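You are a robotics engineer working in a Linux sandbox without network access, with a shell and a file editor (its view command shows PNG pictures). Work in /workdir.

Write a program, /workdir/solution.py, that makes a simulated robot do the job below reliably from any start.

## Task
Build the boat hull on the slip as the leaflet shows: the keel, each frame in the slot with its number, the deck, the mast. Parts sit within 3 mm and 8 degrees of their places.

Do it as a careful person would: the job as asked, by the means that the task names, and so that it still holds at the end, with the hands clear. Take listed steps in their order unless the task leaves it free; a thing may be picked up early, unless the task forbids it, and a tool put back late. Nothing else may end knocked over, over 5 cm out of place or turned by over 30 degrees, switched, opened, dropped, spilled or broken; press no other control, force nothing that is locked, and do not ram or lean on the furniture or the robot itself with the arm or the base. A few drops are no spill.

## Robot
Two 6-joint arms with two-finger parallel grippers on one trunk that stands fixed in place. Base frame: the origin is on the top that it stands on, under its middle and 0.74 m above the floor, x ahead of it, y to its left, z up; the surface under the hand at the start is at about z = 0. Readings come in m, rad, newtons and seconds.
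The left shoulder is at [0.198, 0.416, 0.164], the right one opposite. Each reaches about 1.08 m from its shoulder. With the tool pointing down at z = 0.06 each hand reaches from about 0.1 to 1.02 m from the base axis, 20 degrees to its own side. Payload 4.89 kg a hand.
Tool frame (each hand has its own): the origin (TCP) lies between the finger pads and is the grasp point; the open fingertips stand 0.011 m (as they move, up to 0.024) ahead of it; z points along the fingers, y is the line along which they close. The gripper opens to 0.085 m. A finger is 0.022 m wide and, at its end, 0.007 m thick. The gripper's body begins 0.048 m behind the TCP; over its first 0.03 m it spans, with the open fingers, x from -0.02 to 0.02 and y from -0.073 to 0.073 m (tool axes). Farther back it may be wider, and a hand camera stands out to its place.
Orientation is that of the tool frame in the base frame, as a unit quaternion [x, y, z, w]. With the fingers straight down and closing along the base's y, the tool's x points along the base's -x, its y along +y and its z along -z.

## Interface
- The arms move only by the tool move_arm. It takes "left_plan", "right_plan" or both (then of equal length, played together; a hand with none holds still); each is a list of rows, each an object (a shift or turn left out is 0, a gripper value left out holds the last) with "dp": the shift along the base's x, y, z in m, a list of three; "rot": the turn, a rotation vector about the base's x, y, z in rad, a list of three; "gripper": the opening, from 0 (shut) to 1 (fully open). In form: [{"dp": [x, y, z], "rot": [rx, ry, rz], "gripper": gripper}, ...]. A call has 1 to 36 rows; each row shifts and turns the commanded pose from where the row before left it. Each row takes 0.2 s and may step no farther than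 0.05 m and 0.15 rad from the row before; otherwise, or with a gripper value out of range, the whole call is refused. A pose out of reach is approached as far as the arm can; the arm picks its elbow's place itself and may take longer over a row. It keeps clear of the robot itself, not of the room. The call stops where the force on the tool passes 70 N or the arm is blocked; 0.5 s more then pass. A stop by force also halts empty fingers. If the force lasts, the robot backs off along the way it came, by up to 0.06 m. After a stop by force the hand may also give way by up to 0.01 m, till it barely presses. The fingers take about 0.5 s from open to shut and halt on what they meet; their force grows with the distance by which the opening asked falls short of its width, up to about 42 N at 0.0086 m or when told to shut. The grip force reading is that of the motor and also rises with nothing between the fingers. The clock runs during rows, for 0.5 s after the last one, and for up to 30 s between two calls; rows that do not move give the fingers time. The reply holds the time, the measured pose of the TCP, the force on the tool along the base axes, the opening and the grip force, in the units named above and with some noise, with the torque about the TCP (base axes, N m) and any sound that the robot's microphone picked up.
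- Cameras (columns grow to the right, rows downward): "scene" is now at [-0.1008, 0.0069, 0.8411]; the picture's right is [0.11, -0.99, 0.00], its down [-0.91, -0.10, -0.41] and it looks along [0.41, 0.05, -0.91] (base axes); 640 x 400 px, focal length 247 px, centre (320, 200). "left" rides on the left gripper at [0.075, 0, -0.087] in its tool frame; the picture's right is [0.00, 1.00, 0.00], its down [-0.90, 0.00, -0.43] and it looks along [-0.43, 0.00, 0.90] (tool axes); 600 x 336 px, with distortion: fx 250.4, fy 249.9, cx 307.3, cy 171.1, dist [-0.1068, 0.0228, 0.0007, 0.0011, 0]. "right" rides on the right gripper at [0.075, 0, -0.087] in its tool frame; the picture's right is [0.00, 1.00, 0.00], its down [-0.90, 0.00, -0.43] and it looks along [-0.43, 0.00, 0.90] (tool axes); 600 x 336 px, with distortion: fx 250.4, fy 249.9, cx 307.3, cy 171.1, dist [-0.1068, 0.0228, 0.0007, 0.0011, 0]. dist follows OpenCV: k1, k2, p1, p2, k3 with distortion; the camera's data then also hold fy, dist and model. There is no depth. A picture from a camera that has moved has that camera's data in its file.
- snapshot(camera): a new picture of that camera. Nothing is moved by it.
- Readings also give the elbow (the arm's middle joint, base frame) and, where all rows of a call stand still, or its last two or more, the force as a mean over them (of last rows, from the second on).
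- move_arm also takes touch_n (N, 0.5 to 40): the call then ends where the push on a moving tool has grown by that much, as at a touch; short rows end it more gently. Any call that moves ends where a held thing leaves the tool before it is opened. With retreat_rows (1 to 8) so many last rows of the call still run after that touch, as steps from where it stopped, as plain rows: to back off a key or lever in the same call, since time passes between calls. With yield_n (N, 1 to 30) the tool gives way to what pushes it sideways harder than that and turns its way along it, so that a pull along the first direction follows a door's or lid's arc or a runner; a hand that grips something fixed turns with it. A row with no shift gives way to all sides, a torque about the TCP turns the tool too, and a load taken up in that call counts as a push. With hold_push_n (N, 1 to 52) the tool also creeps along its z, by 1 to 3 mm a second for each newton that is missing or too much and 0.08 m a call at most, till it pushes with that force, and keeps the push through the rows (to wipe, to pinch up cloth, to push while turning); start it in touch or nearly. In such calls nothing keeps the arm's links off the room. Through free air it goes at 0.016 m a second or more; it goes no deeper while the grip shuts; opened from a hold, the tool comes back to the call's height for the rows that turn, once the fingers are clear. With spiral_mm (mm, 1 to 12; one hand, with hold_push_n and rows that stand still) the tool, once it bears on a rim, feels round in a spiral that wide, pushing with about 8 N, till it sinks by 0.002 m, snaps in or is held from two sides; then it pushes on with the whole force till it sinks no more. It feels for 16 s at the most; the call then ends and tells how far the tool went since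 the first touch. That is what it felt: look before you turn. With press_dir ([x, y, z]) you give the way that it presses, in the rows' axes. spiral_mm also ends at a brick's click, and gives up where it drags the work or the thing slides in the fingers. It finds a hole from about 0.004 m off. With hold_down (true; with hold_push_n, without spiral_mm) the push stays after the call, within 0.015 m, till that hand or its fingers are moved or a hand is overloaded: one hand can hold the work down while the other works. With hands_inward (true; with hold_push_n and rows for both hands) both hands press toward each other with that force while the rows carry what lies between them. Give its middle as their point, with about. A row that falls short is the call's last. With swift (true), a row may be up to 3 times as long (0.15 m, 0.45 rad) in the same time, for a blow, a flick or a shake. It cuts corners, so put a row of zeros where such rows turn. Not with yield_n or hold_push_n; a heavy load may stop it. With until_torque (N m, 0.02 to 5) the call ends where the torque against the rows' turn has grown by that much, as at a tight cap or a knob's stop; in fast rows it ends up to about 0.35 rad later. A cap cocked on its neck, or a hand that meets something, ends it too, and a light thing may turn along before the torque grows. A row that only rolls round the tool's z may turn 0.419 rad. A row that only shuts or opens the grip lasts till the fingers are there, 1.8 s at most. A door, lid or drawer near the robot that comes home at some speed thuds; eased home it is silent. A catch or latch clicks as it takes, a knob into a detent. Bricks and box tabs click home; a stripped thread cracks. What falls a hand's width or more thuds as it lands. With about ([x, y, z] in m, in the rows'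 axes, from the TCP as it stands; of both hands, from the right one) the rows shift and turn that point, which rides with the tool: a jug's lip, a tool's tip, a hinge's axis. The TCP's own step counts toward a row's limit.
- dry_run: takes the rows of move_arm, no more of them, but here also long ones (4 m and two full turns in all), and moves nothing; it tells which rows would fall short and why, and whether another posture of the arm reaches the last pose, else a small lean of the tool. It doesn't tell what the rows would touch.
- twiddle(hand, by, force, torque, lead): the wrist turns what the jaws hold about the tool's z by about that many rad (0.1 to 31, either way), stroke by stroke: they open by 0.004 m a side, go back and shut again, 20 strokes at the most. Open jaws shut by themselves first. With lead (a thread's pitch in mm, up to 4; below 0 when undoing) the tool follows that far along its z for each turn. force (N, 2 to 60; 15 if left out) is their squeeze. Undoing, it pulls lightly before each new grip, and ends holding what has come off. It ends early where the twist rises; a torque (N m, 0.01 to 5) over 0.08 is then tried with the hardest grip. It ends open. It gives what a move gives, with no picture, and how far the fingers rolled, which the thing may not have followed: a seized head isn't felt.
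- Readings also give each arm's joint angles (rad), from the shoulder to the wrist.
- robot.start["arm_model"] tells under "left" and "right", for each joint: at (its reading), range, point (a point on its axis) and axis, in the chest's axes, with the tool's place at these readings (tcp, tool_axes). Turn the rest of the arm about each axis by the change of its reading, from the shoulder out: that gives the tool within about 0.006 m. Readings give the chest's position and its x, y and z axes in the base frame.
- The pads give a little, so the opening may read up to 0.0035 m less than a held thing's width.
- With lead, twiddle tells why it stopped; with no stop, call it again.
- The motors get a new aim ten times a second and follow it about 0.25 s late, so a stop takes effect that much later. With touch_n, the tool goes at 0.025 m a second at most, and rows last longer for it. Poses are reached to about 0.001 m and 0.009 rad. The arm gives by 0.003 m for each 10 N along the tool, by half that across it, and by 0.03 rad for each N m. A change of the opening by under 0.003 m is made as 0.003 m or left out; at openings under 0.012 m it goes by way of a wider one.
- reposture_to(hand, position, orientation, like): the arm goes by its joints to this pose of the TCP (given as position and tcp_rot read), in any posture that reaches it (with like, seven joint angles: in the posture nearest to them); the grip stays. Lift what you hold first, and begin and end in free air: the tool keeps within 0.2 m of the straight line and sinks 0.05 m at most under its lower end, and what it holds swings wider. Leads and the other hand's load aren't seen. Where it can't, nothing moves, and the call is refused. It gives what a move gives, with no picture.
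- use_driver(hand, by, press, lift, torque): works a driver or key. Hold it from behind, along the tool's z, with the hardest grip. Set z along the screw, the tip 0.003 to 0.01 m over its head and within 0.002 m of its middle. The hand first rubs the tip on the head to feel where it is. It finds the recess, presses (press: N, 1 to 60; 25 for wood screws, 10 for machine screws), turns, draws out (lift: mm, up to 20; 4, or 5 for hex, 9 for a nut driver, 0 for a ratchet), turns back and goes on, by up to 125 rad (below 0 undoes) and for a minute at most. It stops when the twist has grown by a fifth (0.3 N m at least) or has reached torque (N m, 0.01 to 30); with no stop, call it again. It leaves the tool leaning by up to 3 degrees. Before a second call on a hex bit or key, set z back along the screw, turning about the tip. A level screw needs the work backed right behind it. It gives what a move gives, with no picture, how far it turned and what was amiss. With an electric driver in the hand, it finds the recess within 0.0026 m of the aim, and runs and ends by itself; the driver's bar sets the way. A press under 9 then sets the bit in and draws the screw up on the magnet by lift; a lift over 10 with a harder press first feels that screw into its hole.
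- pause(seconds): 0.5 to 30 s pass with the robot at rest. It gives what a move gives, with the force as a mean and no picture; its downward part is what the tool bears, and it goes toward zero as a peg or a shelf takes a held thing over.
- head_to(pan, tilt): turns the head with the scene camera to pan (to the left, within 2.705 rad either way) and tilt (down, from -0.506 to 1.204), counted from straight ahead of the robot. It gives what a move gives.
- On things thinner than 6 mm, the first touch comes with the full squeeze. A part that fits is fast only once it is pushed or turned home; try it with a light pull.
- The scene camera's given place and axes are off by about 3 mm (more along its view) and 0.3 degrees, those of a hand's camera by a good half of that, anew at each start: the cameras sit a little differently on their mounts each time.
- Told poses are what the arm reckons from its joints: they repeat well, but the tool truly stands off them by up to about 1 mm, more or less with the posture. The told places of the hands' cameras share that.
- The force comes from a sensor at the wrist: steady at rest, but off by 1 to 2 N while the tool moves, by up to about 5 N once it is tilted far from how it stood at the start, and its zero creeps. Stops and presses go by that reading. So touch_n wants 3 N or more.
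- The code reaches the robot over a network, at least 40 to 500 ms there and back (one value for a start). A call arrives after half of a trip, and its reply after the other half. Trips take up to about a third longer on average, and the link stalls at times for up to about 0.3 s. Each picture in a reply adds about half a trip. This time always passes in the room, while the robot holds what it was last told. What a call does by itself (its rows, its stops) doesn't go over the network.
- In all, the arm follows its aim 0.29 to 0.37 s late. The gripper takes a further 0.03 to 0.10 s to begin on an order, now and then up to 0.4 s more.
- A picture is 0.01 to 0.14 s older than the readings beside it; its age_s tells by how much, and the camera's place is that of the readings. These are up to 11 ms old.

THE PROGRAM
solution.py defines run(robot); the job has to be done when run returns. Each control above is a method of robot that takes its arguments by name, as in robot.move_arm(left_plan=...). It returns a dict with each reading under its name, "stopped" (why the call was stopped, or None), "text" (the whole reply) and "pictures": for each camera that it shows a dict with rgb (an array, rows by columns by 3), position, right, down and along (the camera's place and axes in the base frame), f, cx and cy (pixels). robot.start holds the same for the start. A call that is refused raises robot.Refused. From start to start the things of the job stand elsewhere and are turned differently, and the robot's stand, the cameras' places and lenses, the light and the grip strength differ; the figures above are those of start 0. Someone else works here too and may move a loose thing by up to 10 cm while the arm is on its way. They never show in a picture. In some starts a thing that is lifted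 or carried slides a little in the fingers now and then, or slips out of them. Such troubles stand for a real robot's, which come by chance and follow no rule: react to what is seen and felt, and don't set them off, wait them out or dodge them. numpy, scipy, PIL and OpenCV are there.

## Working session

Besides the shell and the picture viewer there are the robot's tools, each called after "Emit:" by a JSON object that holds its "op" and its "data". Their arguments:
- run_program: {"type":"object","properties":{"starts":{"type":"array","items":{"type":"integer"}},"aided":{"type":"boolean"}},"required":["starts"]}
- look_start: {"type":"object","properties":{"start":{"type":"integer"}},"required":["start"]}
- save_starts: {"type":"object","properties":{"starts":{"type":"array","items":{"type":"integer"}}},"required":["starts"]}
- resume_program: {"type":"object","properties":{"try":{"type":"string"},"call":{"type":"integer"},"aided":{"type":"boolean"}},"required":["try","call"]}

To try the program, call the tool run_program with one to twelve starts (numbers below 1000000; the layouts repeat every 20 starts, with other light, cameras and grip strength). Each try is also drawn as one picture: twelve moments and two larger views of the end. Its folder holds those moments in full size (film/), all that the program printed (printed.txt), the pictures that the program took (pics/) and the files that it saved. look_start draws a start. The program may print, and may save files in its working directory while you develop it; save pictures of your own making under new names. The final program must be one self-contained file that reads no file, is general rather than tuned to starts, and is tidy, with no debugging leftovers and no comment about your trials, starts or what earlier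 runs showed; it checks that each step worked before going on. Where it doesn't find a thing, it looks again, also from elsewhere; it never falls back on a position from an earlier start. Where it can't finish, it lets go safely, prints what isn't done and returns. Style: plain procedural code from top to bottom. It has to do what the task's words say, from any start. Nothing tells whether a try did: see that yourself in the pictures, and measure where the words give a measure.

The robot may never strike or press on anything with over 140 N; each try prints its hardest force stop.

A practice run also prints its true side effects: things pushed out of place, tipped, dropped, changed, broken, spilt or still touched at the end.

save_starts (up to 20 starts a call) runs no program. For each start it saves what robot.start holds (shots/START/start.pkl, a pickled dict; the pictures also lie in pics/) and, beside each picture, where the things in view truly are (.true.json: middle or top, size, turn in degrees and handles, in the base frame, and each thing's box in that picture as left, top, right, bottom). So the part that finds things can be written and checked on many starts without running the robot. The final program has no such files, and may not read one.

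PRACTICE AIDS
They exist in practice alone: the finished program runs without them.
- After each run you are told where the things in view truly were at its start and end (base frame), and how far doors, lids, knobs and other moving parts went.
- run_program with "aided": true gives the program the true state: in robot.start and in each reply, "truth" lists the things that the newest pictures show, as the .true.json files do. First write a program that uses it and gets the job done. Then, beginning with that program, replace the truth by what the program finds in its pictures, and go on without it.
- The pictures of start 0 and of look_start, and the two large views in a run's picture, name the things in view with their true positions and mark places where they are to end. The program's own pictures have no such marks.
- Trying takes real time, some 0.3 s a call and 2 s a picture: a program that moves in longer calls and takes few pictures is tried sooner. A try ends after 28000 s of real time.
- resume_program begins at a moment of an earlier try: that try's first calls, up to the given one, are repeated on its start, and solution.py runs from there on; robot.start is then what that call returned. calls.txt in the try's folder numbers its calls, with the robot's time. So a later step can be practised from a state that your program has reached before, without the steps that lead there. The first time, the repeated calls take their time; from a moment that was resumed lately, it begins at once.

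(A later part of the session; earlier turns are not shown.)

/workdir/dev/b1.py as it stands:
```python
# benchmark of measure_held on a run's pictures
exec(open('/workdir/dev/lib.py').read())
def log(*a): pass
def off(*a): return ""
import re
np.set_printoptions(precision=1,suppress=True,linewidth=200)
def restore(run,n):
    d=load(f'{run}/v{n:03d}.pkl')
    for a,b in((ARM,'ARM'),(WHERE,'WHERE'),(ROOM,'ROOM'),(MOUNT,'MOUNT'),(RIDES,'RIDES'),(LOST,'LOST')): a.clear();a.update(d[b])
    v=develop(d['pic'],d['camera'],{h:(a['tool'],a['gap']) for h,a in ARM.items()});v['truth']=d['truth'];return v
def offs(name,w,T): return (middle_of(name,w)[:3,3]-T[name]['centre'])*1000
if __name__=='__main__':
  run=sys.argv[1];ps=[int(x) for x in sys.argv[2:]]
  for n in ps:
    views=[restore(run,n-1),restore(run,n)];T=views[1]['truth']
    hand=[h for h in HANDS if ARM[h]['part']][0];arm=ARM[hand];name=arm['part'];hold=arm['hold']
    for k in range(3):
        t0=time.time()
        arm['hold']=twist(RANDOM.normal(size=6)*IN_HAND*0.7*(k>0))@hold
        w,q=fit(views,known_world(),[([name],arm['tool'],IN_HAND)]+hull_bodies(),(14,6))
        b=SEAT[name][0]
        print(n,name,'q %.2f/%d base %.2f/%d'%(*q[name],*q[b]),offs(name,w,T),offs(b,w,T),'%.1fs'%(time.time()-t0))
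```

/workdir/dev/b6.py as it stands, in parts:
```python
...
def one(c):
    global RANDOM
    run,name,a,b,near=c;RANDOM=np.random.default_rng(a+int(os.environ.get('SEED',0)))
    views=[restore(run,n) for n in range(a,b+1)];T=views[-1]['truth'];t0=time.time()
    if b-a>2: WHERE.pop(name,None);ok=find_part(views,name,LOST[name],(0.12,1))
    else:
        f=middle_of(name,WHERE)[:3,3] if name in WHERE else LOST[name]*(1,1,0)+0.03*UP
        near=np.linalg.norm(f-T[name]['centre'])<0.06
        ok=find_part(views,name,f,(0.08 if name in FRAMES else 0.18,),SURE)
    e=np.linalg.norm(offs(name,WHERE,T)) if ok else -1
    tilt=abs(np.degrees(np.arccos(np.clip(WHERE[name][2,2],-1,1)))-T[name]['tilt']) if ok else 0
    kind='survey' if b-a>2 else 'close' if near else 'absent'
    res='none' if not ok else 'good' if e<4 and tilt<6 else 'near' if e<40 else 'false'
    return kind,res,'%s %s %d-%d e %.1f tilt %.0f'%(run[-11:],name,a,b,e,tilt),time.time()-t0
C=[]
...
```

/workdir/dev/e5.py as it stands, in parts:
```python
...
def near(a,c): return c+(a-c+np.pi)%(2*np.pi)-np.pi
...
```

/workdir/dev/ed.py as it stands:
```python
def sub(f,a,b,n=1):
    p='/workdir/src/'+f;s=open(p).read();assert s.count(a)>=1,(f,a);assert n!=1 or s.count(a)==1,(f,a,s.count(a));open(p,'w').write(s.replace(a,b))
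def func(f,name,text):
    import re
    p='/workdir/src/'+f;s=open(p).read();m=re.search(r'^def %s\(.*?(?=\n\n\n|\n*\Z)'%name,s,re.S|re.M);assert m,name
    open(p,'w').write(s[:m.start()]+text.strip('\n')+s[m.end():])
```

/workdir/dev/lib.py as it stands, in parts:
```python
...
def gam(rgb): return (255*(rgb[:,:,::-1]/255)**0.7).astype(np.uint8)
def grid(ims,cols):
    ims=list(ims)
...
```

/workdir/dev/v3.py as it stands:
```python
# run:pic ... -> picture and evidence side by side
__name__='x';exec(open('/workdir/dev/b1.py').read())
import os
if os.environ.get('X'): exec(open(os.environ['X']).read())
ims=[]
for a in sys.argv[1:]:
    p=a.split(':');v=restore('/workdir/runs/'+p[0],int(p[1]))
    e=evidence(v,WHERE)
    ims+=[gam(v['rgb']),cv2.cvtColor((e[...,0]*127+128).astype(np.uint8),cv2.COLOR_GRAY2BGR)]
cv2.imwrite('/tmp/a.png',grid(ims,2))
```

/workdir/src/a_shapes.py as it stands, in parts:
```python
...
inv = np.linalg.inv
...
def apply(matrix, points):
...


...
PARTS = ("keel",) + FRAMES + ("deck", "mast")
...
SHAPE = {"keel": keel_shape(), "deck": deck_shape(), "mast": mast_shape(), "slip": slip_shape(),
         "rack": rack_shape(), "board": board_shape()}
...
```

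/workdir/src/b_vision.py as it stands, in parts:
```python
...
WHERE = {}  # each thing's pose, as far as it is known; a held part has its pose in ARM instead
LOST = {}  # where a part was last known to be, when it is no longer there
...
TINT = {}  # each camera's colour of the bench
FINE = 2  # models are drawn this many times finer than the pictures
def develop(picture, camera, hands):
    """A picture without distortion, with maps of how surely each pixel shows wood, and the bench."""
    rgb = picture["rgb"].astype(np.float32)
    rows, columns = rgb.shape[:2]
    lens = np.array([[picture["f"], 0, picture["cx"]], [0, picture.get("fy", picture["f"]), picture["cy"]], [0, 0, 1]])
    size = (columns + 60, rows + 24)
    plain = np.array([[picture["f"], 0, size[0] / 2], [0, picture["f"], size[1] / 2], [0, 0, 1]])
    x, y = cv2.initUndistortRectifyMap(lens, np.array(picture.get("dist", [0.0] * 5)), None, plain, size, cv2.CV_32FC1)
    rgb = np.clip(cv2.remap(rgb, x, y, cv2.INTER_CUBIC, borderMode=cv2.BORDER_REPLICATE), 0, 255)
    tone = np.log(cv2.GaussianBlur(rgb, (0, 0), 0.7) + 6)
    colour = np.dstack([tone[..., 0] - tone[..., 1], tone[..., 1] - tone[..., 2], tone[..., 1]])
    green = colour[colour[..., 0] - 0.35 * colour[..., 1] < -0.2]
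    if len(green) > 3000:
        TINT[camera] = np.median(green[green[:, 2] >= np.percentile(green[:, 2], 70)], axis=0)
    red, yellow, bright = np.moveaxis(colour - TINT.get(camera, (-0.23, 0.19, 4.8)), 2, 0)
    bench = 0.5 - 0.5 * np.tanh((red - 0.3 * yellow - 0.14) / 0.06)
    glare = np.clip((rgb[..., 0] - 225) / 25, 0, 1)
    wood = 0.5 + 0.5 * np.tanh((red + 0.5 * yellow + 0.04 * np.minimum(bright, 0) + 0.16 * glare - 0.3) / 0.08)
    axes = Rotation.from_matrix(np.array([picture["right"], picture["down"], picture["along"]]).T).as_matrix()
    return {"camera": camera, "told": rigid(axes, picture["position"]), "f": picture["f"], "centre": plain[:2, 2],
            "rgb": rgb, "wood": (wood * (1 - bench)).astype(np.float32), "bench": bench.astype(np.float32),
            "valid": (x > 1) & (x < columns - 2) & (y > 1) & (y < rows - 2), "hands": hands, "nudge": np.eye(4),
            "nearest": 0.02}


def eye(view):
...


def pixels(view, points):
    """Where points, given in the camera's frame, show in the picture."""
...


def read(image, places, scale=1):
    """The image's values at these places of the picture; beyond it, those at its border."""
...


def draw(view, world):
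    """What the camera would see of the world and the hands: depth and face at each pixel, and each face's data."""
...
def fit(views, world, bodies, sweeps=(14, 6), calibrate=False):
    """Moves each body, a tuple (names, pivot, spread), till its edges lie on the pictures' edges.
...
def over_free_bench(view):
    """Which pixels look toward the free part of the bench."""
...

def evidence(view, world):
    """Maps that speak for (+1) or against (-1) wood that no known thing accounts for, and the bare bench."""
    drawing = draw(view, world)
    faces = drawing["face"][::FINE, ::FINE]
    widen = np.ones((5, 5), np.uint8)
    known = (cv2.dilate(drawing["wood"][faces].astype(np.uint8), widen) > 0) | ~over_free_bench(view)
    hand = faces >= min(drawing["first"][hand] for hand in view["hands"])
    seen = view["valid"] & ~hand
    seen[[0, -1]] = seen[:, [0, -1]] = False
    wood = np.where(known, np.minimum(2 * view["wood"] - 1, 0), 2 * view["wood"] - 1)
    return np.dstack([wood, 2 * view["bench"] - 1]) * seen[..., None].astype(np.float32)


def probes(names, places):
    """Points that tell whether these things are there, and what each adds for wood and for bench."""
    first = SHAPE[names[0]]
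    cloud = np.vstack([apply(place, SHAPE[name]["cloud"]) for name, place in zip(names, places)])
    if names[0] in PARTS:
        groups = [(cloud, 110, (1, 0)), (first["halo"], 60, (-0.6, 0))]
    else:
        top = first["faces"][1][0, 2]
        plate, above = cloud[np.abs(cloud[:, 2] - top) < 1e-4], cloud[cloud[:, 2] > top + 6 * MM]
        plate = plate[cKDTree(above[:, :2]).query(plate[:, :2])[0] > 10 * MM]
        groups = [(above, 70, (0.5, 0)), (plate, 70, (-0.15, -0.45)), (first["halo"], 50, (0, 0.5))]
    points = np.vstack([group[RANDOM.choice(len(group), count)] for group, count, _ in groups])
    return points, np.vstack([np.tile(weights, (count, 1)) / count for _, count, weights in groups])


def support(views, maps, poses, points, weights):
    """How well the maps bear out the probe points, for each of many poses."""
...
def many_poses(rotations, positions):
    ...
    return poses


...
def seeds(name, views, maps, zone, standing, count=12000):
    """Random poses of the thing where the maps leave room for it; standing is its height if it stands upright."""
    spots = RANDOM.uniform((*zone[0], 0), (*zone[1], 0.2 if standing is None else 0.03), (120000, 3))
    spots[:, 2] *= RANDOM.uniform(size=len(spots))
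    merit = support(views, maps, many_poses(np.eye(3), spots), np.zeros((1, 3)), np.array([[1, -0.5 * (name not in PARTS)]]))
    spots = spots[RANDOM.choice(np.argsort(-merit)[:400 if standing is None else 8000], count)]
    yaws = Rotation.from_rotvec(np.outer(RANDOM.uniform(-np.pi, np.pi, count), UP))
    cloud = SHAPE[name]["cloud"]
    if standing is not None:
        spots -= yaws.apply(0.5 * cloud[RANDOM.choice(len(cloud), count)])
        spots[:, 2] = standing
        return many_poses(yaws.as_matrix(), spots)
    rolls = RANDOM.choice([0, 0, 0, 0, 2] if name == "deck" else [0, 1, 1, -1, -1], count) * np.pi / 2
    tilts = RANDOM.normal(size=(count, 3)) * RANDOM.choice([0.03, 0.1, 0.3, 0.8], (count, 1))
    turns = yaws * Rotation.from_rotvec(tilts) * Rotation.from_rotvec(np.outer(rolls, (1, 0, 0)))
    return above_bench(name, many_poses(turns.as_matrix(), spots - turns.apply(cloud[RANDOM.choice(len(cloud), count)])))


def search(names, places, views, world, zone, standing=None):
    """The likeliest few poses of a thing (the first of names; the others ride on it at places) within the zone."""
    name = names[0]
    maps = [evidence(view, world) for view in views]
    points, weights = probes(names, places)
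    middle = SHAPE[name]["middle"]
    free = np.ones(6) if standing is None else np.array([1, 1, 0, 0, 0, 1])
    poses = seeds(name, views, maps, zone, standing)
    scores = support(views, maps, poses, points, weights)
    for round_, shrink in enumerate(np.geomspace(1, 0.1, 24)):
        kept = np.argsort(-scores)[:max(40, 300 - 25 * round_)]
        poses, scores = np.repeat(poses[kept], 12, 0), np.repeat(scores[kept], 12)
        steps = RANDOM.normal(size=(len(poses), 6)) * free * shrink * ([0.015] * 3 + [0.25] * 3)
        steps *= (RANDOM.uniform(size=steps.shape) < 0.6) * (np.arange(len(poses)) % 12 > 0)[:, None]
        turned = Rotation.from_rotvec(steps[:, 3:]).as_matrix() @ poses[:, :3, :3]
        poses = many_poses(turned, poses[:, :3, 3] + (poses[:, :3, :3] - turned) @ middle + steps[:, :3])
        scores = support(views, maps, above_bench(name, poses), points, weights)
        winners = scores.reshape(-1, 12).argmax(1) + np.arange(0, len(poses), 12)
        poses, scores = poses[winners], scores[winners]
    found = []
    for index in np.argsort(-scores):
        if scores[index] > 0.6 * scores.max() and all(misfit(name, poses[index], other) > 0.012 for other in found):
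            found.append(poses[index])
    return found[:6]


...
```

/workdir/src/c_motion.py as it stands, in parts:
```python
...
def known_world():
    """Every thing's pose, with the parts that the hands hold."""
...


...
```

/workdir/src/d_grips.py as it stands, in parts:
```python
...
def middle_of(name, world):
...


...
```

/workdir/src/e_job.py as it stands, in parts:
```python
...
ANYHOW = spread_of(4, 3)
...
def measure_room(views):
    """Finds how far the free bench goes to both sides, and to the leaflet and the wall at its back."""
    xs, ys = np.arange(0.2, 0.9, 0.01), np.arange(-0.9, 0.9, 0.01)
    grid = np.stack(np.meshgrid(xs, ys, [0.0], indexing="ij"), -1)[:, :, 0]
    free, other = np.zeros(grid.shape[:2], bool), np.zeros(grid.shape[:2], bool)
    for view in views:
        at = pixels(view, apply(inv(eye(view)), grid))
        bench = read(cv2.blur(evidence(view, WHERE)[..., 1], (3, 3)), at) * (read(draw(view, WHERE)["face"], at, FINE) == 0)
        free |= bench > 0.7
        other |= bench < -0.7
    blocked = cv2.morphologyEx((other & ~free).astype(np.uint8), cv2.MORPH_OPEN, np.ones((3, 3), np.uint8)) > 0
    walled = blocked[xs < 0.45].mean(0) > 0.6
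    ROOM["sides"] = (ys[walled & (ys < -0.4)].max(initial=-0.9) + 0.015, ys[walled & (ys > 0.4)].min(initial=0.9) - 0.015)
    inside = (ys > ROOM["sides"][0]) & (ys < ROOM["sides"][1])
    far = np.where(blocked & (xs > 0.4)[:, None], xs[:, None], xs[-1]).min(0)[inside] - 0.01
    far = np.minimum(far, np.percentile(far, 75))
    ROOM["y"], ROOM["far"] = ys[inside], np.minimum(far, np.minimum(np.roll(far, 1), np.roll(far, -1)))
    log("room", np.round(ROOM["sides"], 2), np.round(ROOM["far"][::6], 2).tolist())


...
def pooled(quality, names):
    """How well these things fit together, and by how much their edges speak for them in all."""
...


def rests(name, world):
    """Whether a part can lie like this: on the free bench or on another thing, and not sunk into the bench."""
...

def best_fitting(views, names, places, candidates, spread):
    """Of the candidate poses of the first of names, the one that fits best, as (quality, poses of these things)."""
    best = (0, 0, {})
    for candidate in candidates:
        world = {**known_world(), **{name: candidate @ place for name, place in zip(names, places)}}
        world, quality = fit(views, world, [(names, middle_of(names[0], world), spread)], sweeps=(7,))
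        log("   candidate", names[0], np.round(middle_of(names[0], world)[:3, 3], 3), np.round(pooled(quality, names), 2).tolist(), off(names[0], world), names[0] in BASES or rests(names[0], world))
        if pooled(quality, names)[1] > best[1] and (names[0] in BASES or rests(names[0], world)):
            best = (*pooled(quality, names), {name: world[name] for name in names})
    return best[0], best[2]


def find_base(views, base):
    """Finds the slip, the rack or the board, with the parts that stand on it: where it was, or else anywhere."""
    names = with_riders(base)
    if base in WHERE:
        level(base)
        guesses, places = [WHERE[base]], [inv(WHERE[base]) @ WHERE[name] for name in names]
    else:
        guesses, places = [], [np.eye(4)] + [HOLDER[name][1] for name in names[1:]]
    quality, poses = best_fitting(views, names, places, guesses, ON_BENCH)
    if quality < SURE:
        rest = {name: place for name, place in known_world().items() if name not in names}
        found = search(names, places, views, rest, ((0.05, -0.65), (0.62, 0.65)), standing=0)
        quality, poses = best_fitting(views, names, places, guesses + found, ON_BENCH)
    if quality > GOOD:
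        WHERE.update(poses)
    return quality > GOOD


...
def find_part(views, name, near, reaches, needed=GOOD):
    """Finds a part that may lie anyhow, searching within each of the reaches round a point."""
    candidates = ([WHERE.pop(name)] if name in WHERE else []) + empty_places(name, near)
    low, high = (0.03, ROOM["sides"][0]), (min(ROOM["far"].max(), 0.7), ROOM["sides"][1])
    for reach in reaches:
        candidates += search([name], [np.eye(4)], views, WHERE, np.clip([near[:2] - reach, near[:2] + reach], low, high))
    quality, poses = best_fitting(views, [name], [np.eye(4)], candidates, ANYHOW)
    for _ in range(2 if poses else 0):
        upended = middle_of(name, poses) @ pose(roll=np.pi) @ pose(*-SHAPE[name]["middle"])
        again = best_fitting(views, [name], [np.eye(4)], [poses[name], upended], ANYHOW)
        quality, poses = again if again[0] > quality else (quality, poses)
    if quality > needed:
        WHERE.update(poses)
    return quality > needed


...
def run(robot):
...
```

View /tmp/a.png

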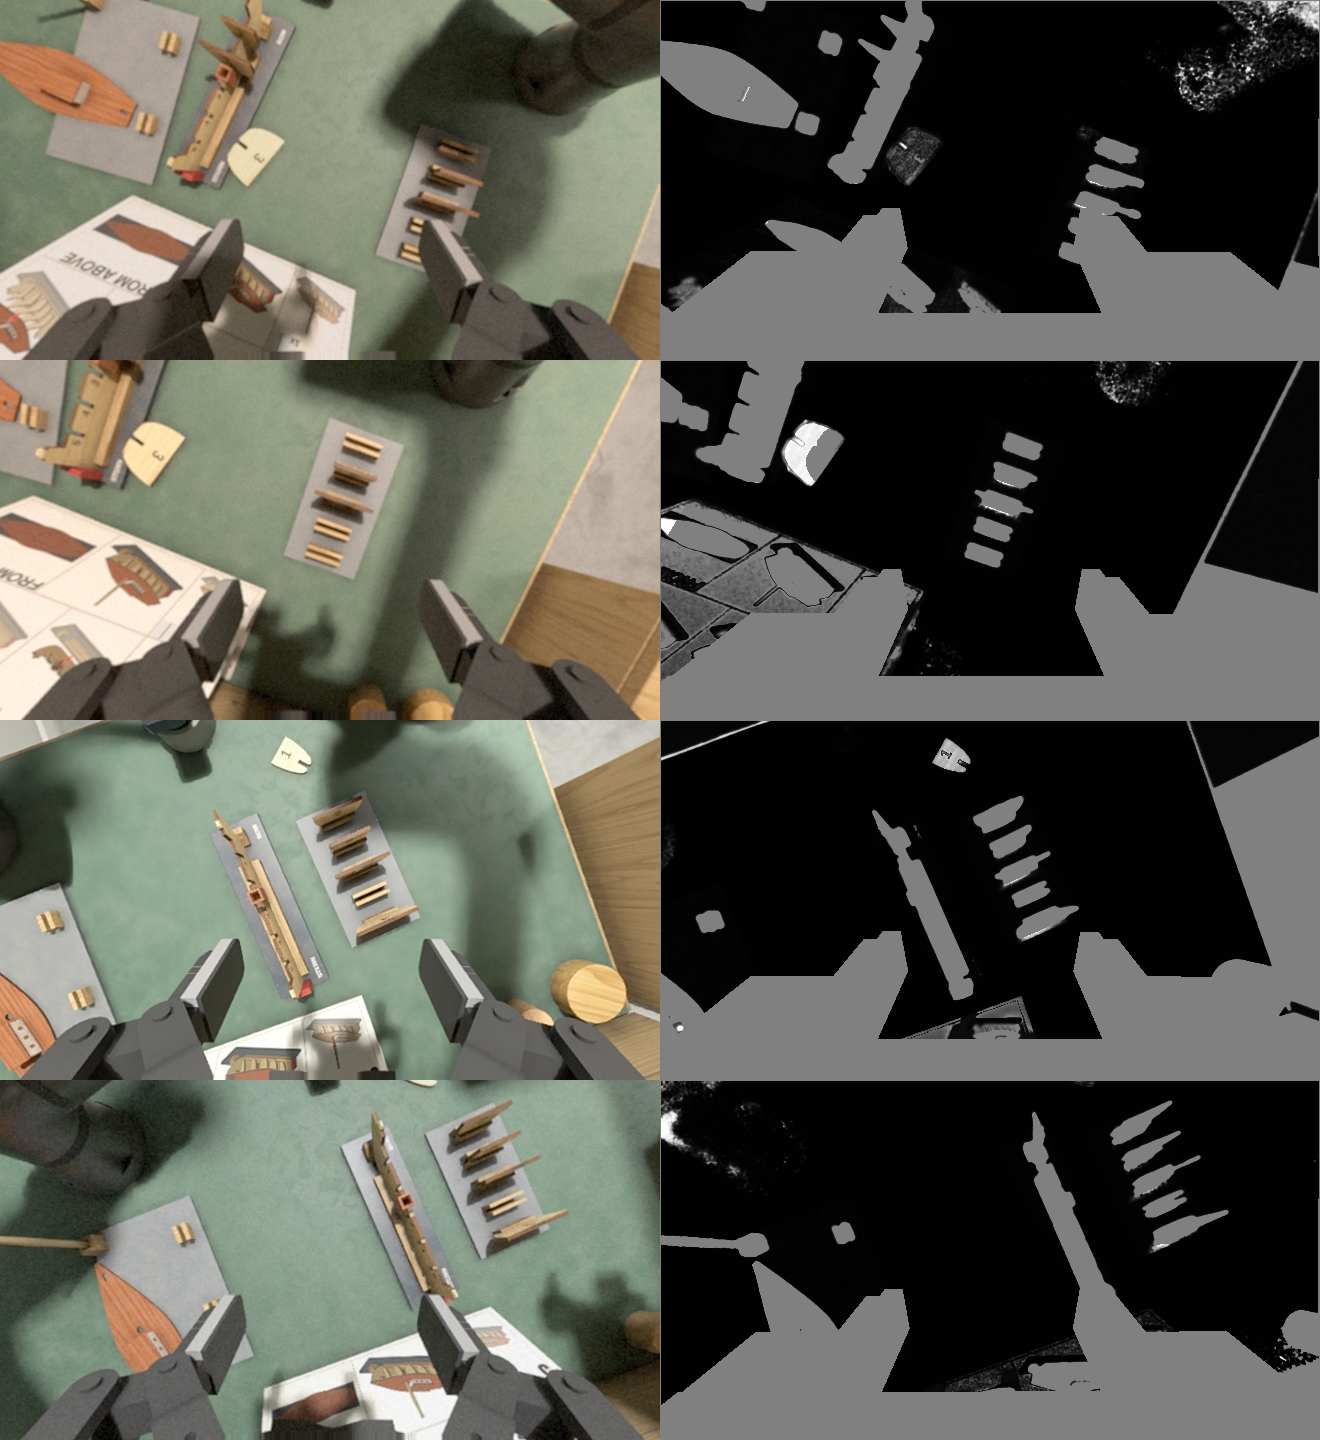

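```bash
cd /workdir && cat > /tmp/e.py <<'E'
exec(open('/workdir/dev/ed.py').read())
func('b_vision.py','evidence','''
def evidence(view, world):
    """Maps that speak for (+1) or against (-1) wood that no known thing accounts for, and the bare bench; and one that
    only speaks for such wood."""
    drawing = draw(view, world)
    faces = drawing["face"][::FINE, ::FINE]
    widen = np.ones((5, 5), np.uint8)
    known = (cv2.dilate(drawing["wood"][faces].astype(np.uint8), widen) > 0) | ~over_free_bench(view)
    hand = faces >= min(drawing["first"][hand] for hand in view["hands"])
    seen = view["valid"] & ~hand
    seen[[0, -1]] = seen[:, [0, -1]] = False
    red = cv2.blur(view["rgb"][..., 0], (3, 3))
    wood = 2 * np.maximum(view["wood"], np.clip((red - 232) / 15, 0, 1) * (1 - view["bench"])) - 1
    wood = np.minimum(wood, ~known * np.clip((red - 25) / 40, 0, 1))
    return (np.dstack([wood, 2 * view["bench"] - 1, np.maximum(wood, 0)]) * seen[..., None]).astype(np.float32)


def novelty(views, maps, world, name):
    """The share of what the cameras see of a thing that shows wood which nothing else accounts for."""
    shown = []
    for view, image in zip(views, maps):
        drawing = draw(view, world)
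        face = drawing["face"][::FINE, ::FINE] - drawing["first"][name]
        shown.append(image[(face >= 0) & (face < len(SHAPE[name]["faces"])) & view["valid"], 2])
    return np.concatenate(shown).sum() / (sum(map(len, shown)) + 50)
''')
sub('b_vision.py','"""Points that tell whether these things are there, and what each adds for wood and for bench."""','"""Points that tell whether these things are there, and how each counts the maps of evidence."""')
sub('b_vision.py','[(cloud, 110, (1, 0)), (first["halo"], 60, (-0.6, 0))]','[(cloud, 110, (0.5, 0, 0.5)), (first["halo"], 60, (0, 0, -1))]')
sub('b_vision.py','[(above, 70, (0.5, 0)), (plate, 70, (-0.15, -0.45)), (first["halo"], 50, (0, 0.5))]','[(above, 70, (0.5, 0, 0)), (plate, 70, (-0.15, -0.45, 0)), (first["halo"], 50, (0, 0.5, 0))]')
sub('b_vision.py','''    merit = support(views, maps, many_poses(np.eye(3), spots), np.zeros((1, 3)), np.array([[1, -0.5 * (name not in PARTS)]]))
''','''    weights = np.array([(0.5, 0, 0.5) if name in PARTS else (1, -0.5, 0)])
    merit = support(views, maps, many_poses(np.eye(3), spots), np.zeros((1, 3)), weights)
''')
sub('b_vision.py','def search(names, places, views, world, zone, standing=None):','def search(names, places, views, maps, zone, standing=None):')
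sub('b_vision.py','''    maps = [evidence(view, world) for view in views]
    points, weights = probes''','''    points, weights = probes''')
func('e_job.py','best_fitting','''
def best_fitting(views, names, places, candidates, spread, maps=None):
    """Of the candidate poses of the first of names, the one that fits best, as (quality, poses of these things).

    With maps of evidence, it also has to rest on something and to account for wood that nothing else does.
    """
    best = (0, 0, {})
    for candidate in candidates:
        world = {**known_world(), **{name: candidate @ place for name, place in zip(names, places)}}
        world, quality = fit(views, world, [(names, middle_of(names[0], world), spread)], sweeps=(7,))
        quality, merit = pooled(quality, names)
        if maps:
            merit *= rests(names[0], world) * np.clip(novelty(views, maps, world, names[0]) / 0.1 - 1, 0, 1)
        log("   candidate", names[0], np.round(middle_of(names[0], world)[:3, 3], 3), "%.2f %.1f" % (quality, merit), off(names[0], world), maps and "nov %.2f" % novelty(views, maps, world, names[0]))
        if merit > best[1]:
            best = (quality, merit, {name: world[name] for name in names})
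    return best[0], best[2]
''')
sub('e_job.py','found = search(names, places, views, rest, ((0.05, -0.65), (0.62, 0.65)), standing=0)','found = search(names, places, views, [evidence(view, rest) for view in views], ((0.05, -0.65), (0.62, 0.65)), 0)')
sub('e_job.py','''    for reach in reaches:
        candidates += search([name], [np.eye(4)], views, WHERE, np.clip([near[:2] - reach, near[:2] + reach], low, high))
    quality, poses = best_fitting(views, [name], [np.eye(4)], candidates, ANYHOW)''','''    maps = [evidence(view, WHERE) for view in views]
    for reach in reaches:
        candidates += search([name], [np.eye(4)], views, maps, np.clip([near[:2] - reach, near[:2] + reach], low, high))
    quality, poses = best_fitting(views, [name], [np.eye(4)], candidates, ANYHOW, maps)''')
sub('e_job.py','[poses[name], upended], ANYHOW)','[poses[name], upended], ANYHOW, maps)')
E
python3 /tmp/e.py && cat > /tmp/p.py <<'E'
s=open('/workdir/dev/b6.py').read()
s=s.replace("""    e=np.linalg.norm(offs""","""    nov=novelty(views,[evidence(v,{k:w for k,w in WHERE.items() if k!=name}) for v in views],WHERE,name) if ok else -1
    e=np.linalg.norm(offs""").replace("e %.1f tilt %.0f'%(run[-11:],name,a,b,e,tilt),time.time()-t0","e %.1f tilt %.0f nov %.2f'%(run[-11:],name,a,b,e,tilt,nov),time.time()-t0,nov")
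s+="print('good nov',sorted(round(float(r[4]),2) for r in R if r[1]=='good')[:20])\n"
open('/workdir/dev/b6.py','w').write(s)
E
python3 /tmp/p.py; time timeout 570 python3 dev/b6.py 017
```

```text
[(('absent', 'false'), 1), (('absent', 'none'), 6), (('close', 'good'), 32), (('survey', 'false'), 1), (('survey', 'good'), 33), (('survey', 'none'), 5)] 10.1s
survey none 017_start14 mast 207-212 e -1.0 tilt 0 nov -1.00
survey none 017_start14 mast 216-221 e -1.0 tilt 0 nov -1.00
survey none 017_start15 frame 1 47-52 e -1.0 tilt 0 nov -1.00
survey none 017_start16 frame 5 150-155 e -1.0 tilt 0 nov -1.00
survey none 017_start16 frame 5 159-164 e -1.0 tilt 0 nov -1.00
survey false 017_start16 deck 266-271 e 217.0 tilt 179 nov 0.99
absent false 017_start16 deck 272-274 e 217.5 tilt 180 nov 0.90
good nov [0.19, 0.21, 0.25, 0.36, 0.4, 0.4, 0.41, 0.42, 0.42, 0.44, 0.44, 0.47, 0.49, 0.52, 0.54, 0.55, 0.56, 0.61, 0.61, 0.61]
real	6m39.737s
user	13m3.352s
sys	0m1.666s
```

```bash
cd /workdir && cat > dev/t6.py <<'E'
# RUN name first last : search details
__name__='x';exec(open('/workdir/dev/b1.py').read())
run='/workdir/runs/'+sys.argv[1];name=sys.argv[2];a,b=map(int,sys.argv[3:5])
views=[restore(run,n) for n in range(a,b+1)];T=views[-1]['truth']
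print(T[name]['centre'],T[name]['tilt'],LOST)
def off(n,w): return str(offs(n,w,T))
if os.environ.get('L'):
    def log(*a): print(*a)
WHERE.pop(name,None);ok=find_part(views,name,LOST[name],(0.12,1));print(ok)
ims=[]
for v in views:
    im=gam(v['rgb']);p=pixels(v,apply(inv(eye(v)),np.array([T[name]['centre']])))[0];cv2.circle(im,tuple(map(int,p)),25,(0,0,255),1);ims.append(im)
cv2.imwrite('/tmp/a.png',grid(ims,2))
E
L=1 python3 dev/t6.py 017_start14 mast 207 212; grep -n "p212 " runs/017_start14/log.txt | tail -3 | cut -c1-200
```

```text
[0.185, -0.165, 0.005] 90 {'mast': array([ 0.3, -0.2,  0.1])}
   candidate mast [ 0.3 -0.1  0.1] 0.18 0.0 [ 95.6  71.5 129.8] nov 0.00
   candidate mast [ 0.3 -0.1  0.1] 0.16 0.0 [119.4  43.7  56.5] nov 0.08
   candidate mast [ 0.3 -0.1  0.1] 0.18 0.0 [152.1  49.   64.6] nov 0.07
   candidate mast [ 0.4 -0.1  0.1] 0.42 0.0 [171.1  80.7  94.7] nov 0.10
   candidate mast [ 0.3 -0.1  0.1] 0.25 0.0 [148.3  51.6  67.9] nov 0.10
   candidate mast [ 0.3 -0.1  0.1] 0.28 0.0 [142.9  70.9  84.7] nov 0.07
   candidate mast [ 0.3 -0.1  0.1] 0.27 0.0 [140.2  76.5  96.4] nov 0.01
   candidate mast [ 0.6 -0.1  0.1] 0.13 0.0 [405.   16.1  86.5] nov 0.01
   candidate mast [ 0.6 -0.1  0.1] 0.12 0.0 [388.6  40.7 107.6] nov 0.01
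   candidate mast [ 0.6 -0.1  0.1] 0.10 0.0 [381.1  50.  116.9] nov 0.01
   candidate mast [ 0.6 -0.1  0.1] 0.09 0.0 [370.9  66.3 130.8] nov 0.01
   candidate mast [ 0.5 -0.1  0.2] 0.11 0.0 [357.3  86.4 146.4] nov 0.00
   candidate mast [ 0.6 -0.1  0.1] 0.14 0.0 [397.2  28.1  97.2] nov 0.01
False
815:1744.4 #827 p212    candidate mast [ 0.377 -0.135  0.09 ] [0.58, 14.26] off(191.7 29.6 85.1 tilt 91/90) True
816:1744.4 #827 p212    candidate mast [ 0.377 -0.138  0.087] [0.56, 6.48] off(191.6 27.3 82.0 tilt 90/90) True
817:1744.4 #827 p212    candidate mast [ 0.379 -0.135  0.09 ] [0.59, 15.35] off(193.5 29.9 85.1 tilt 91/90) True
```

View /tmp/a.png

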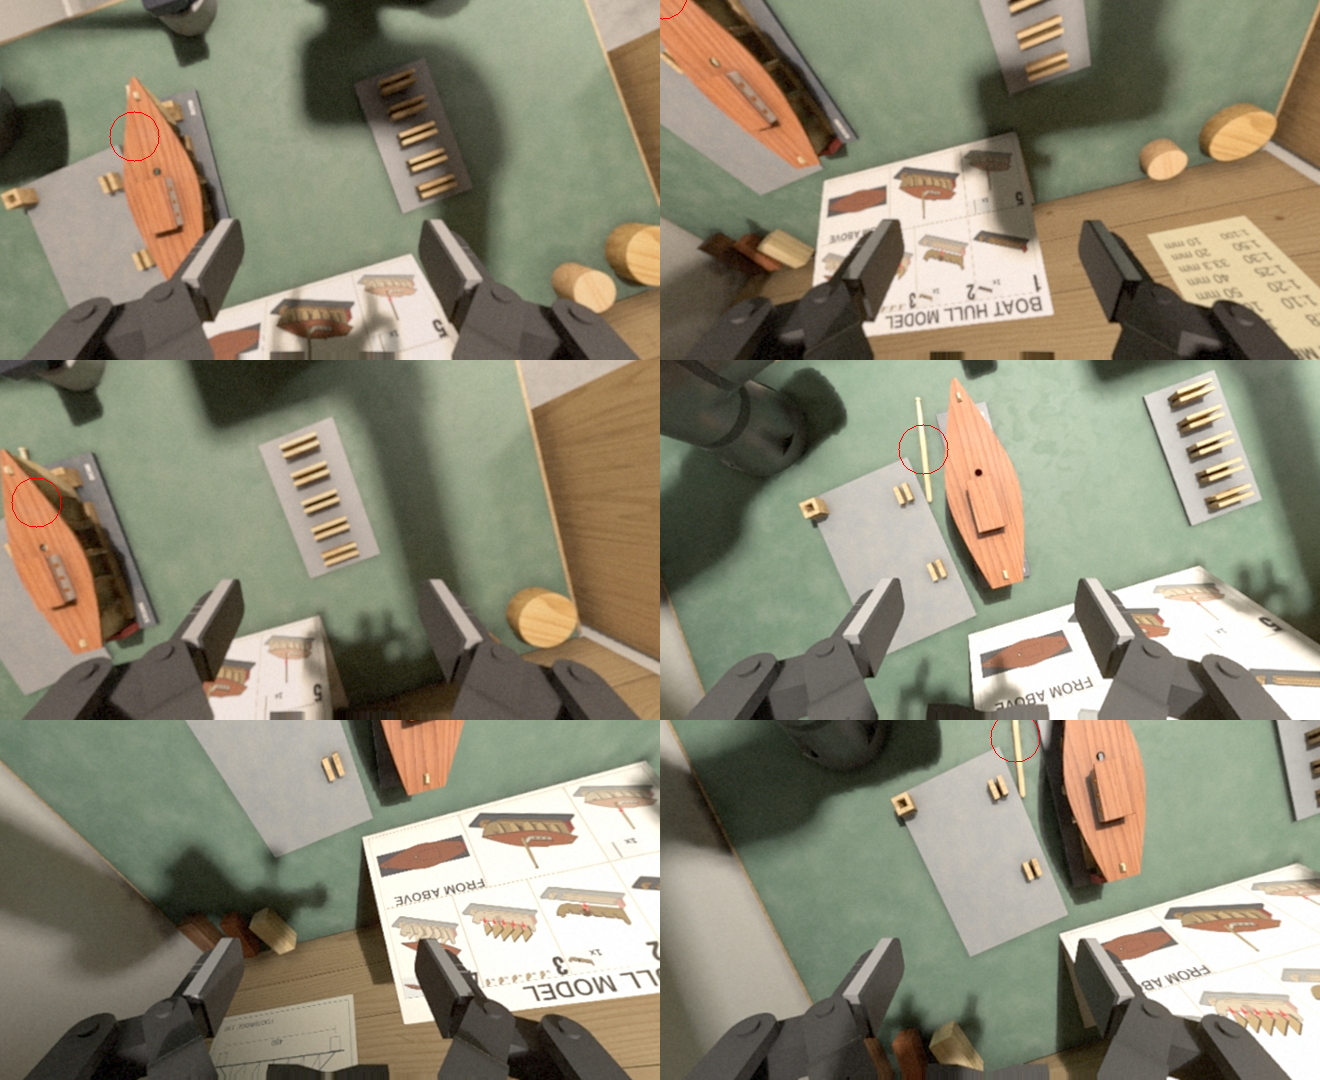

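```bash
cd /workdir && python3 dev/v3.py 017_start14:210 017_start14:212 && python3 - <<'E'
__name__='x';exec(open('/workdir/dev/b1.py').read())
v=restore('/workdir/runs/017_start14',210)
p=pixels(v,apply(inv(eye(v)),np.array([v['truth']['mast']['centre']])))[0].astype(int)
np.set_printoptions(precision=2)
print(v['rgb'][p[1],p[0]-6:p[0]+7].astype(int).tolist());print(v['wood'][p[1],p[0]-6:p[0]+7],v['bench'][p[1],p[0]-6:p[0]+7],TINT)
E
```

```text
[[134, 152, 124], [135, 147, 121], [137, 145, 115], [150, 148, 107], [211, 201, 148], [251, 241, 181], [255, 252, 190], [255, 253, 191], [250, 235, 177], [199, 185, 136], [149, 146, 108], [133, 141, 112], [136, 150, 123]]
[0.   0.   0.   0.03 0.09 0.58 0.41 0.43 0.67 0.14 0.03 0.   0.  ] [0.97 0.92 0.81 0.53 0.31 0.33 0.48 0.46 0.25 0.22 0.47 0.82 0.93] {'right': array([-0.15,  0.21,  5.13], dtype=float32)}
```

View /tmp/a.png

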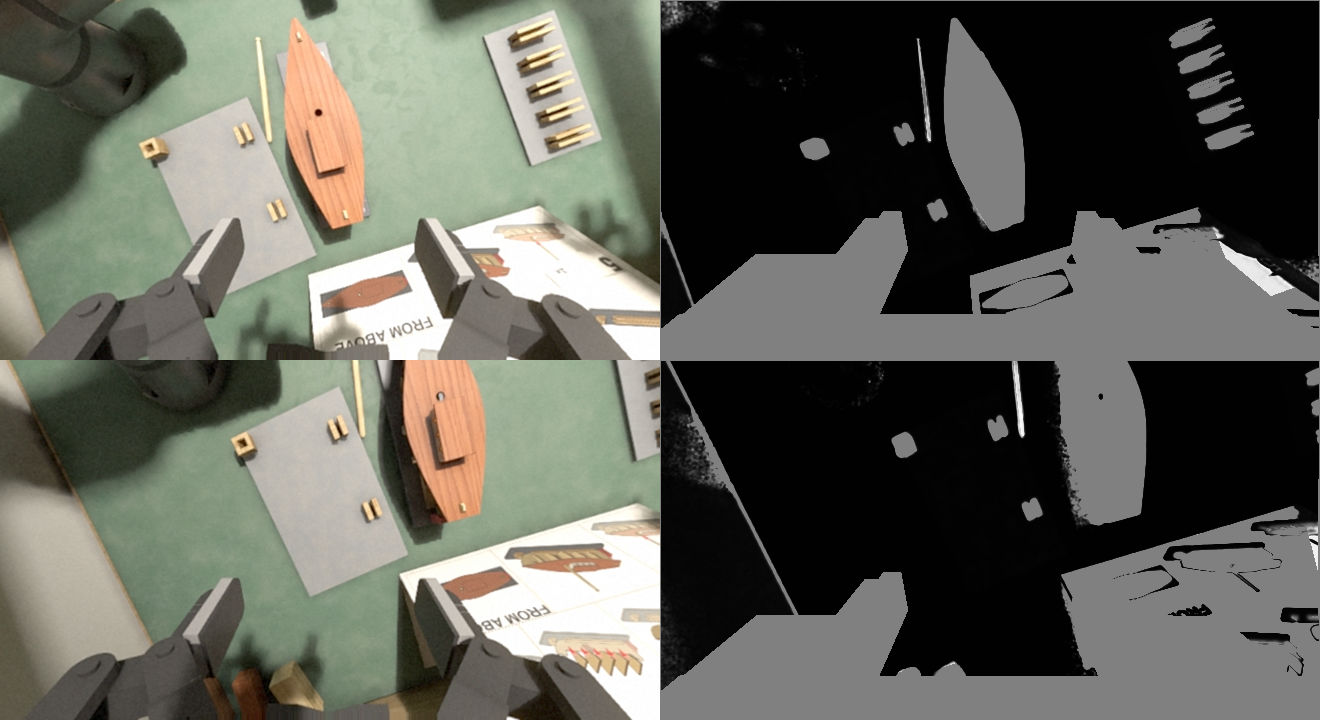

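```bash
cd /workdir && (time python3 dev/b5.py 015) 2>&1 | tail -15 | cut -c1-220; cat > /tmp/e.py <<'E'
exec(open('/workdir/dev/ed.py').read())
sub('b_vision.py','''    bench = 0.5 - 0.5 * np.tanh((red - 0.3 * yellow - 0.14) / 0.06)
    glare = np.clip((rgb[..., 0] - 225) / 25, 0, 1)
    wood = 0.5 + 0.5 * np.tanh((red + 0.5 * yellow + 0.04 * np.minimum(bright, 0) + 0.16 * glare - 0.3) / 0.08)
''','''    glare = np.clip((rgb[..., 0] - 225) / 25, 0, 1)  # where red is cut off, only yellow tells wood from paper
    bench = (0.5 - 0.5 * np.tanh((red - 0.3 * yellow - 0.14) / 0.06)) * (1 - glare)
    woody = (red + 0.5 * yellow + 0.04 * np.minimum(bright, 0) - 0.3) * (1 - glare) + 2 * (yellow + 0.15) * glare
    wood = 0.5 + 0.5 * np.tanh(woody / 0.08)
''')
sub('b_vision.py','''    red = cv2.blur(view["rgb"][..., 0], (3, 3))
    wood = 2 * np.maximum(view["wood"], np.clip((red - 232) / 15, 0, 1) * (1 - view["bench"])) - 1
    wood = np.minimum(wood, ~known * np.clip((red - 25) / 40, 0, 1))
''','''    lit = np.clip((cv2.blur(view["rgb"][..., 0], (3, 3)) - 25) / 40, 0, 1)
    wood = np.minimum(2 * view["wood"] - 1, lit * ~known)
''')
E
python3 /tmp/e.py; (time python3 dev/b5.py 015) 2>&1 | tail -15 | cut -c1-220; python3 dev/v3.py 017_start14:210 017_start14:121 017_start14:123
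```

```text
keel  pert 0 n  14 fail 0 xy 0.62 (>2: 0) z 0.36+-0.30 (>3: 0) q 0.977
keel  pert 1 n  14 fail 0 xy 0.74 (>2: 1) z -0.26+-0.49 (>3: 0) q 0.961
frame pert 0 n  72 fail 0 xy 0.60 (>2: 0) z 0.77+-0.45 (>3: 0) q 0.937
frame pert 1 n  72 fail 0 xy 0.75 (>2: 2) z 0.64+-0.84 (>3: 0) q 0.922
deck  pert 0 n  18 fail 0 xy 0.76 (>2: 0) z 0.68+-0.37 (>3: 0) q 0.910
deck  pert 1 n  18 fail 0 xy 1.18 (>2: 0) z -0.26+-1.17 (>3: 0) q 0.867
mast  pert 0 n  17 fail 0 xy 0.58 (>2: 0) z 0.21+-0.30 (>3: 0) q 0.799
mast  pert 1 n  17 fail 0 xy 0.59 (>2: 0) z -0.05+-5.79 (>3: 11) q 0.797

real	3m0.653s
user	5m38.186s
sys	0m17.976s
keel  pert 0 n  14 fail 0 xy 0.62 (>2: 0) z 0.36+-0.30 (>3: 0) q 0.977
keel  pert 1 n  14 fail 0 xy 0.73 (>2: 1) z -0.20+-0.54 (>3: 0) q 0.963
frame pert 0 n  72 fail 0 xy 0.60 (>2: 0) z 0.77+-0.44 (>3: 0) q 0.937
frame pert 1 n  72 fail 0 xy 0.73 (>2: 2) z 0.68+-0.79 (>3: 0) q 0.923
deck  pert 0 n  18 fail 0 xy 0.75 (>2: 0) z 0.68+-0.37 (>3: 0) q 0.911
deck  pert 1 n  18 fail 0 xy 1.18 (>2: 0) z -0.26+-1.17 (>3: 0) q 0.865
mast  pert 0 n  17 fail 0 xy 0.55 (>2: 0) z 0.21+-0.30 (>3: 0) q 0.800
mast  pert 1 n  17 fail 0 xy 0.60 (>2: 0) z -0.00+-5.61 (>3: 12) q 0.800

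real	2m58.607s
user	5m35.769s
sys	0m16.096s
```

View /tmp/a.png

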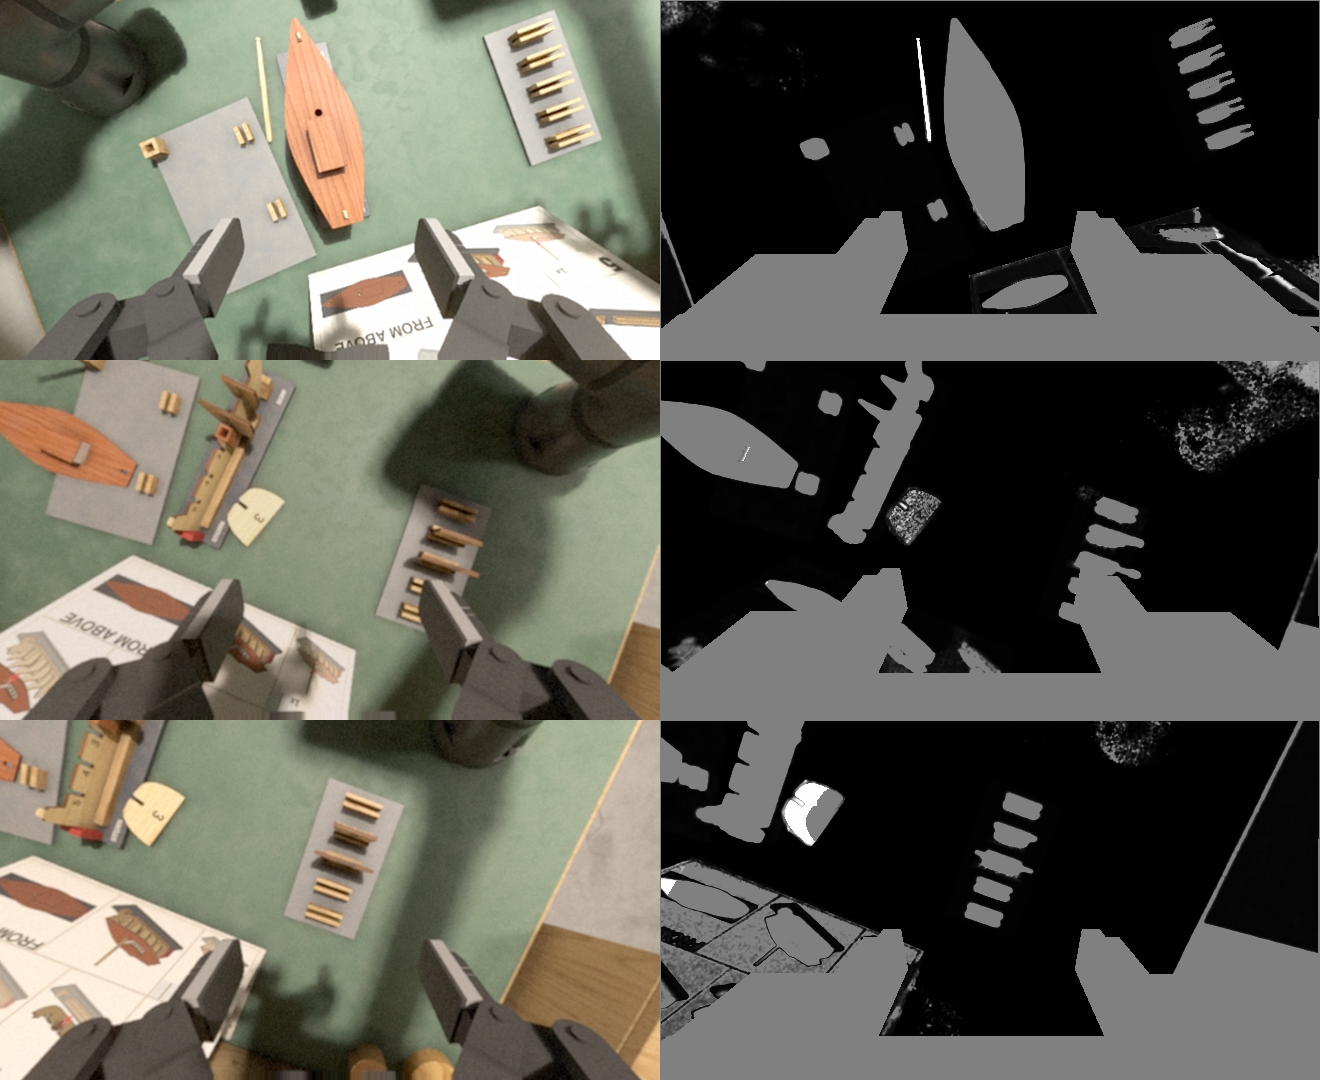

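```bash
cd /workdir && cat > /tmp/e.py <<'E'
exec(open('/workdir/dev/ed.py').read())
sub('b_vision.py','''    lit = np.clip((cv2.blur(view["rgb"][..., 0], (3, 3)) - 25) / 40, 0, 1)
    wood = np.minimum(2 * view["wood"] - 1, lit * ~known)
''','''    red = cv2.blur(view["rgb"][..., 0], (3, 3))
    glare, lit = np.interp(red, (230, 245), (-1, 0.5)), np.interp(red, (25, 65), (0, 1))
    wood = np.minimum(np.maximum(2 * view["wood"] - 1, glare), lit * ~known)
''')
E
python3 /tmp/e.py; time timeout 575 python3 dev/b6.py 017
```

```text
[(('absent', 'false'), 1), (('absent', 'near'), 1), (('absent', 'none'), 5), (('close', 'good'), 32), (('survey', 'false'), 1), (('survey', 'good'), 35), (('survey', 'near'), 1), (('survey', 'none'), 2)] 11.0s
absent near 017_start14 mast 213-215 e 7.8 tilt 0 nov 0.78
survey none 017_start16 frame 5 150-155 e -1.0 tilt 0 nov -1.00
survey none 017_start16 frame 5 159-164 e -1.0 tilt 0 nov -1.00
survey false 017_start16 deck 266-271 e 217.1 tilt 179 nov 0.99
absent false 017_start16 deck 272-274 e 217.5 tilt 180 nov 0.90
good nov [0.19, 0.21, 0.25, 0.32, 0.4, 0.47, 0.55, 0.57, 0.61, 0.62, 0.62, 0.62, 0.63, 0.64, 0.64, 0.67, 0.67, 0.68, 0.68, 0.69]
real	7m19.011s
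user	14m17.794s
sys	0m1.713s
```

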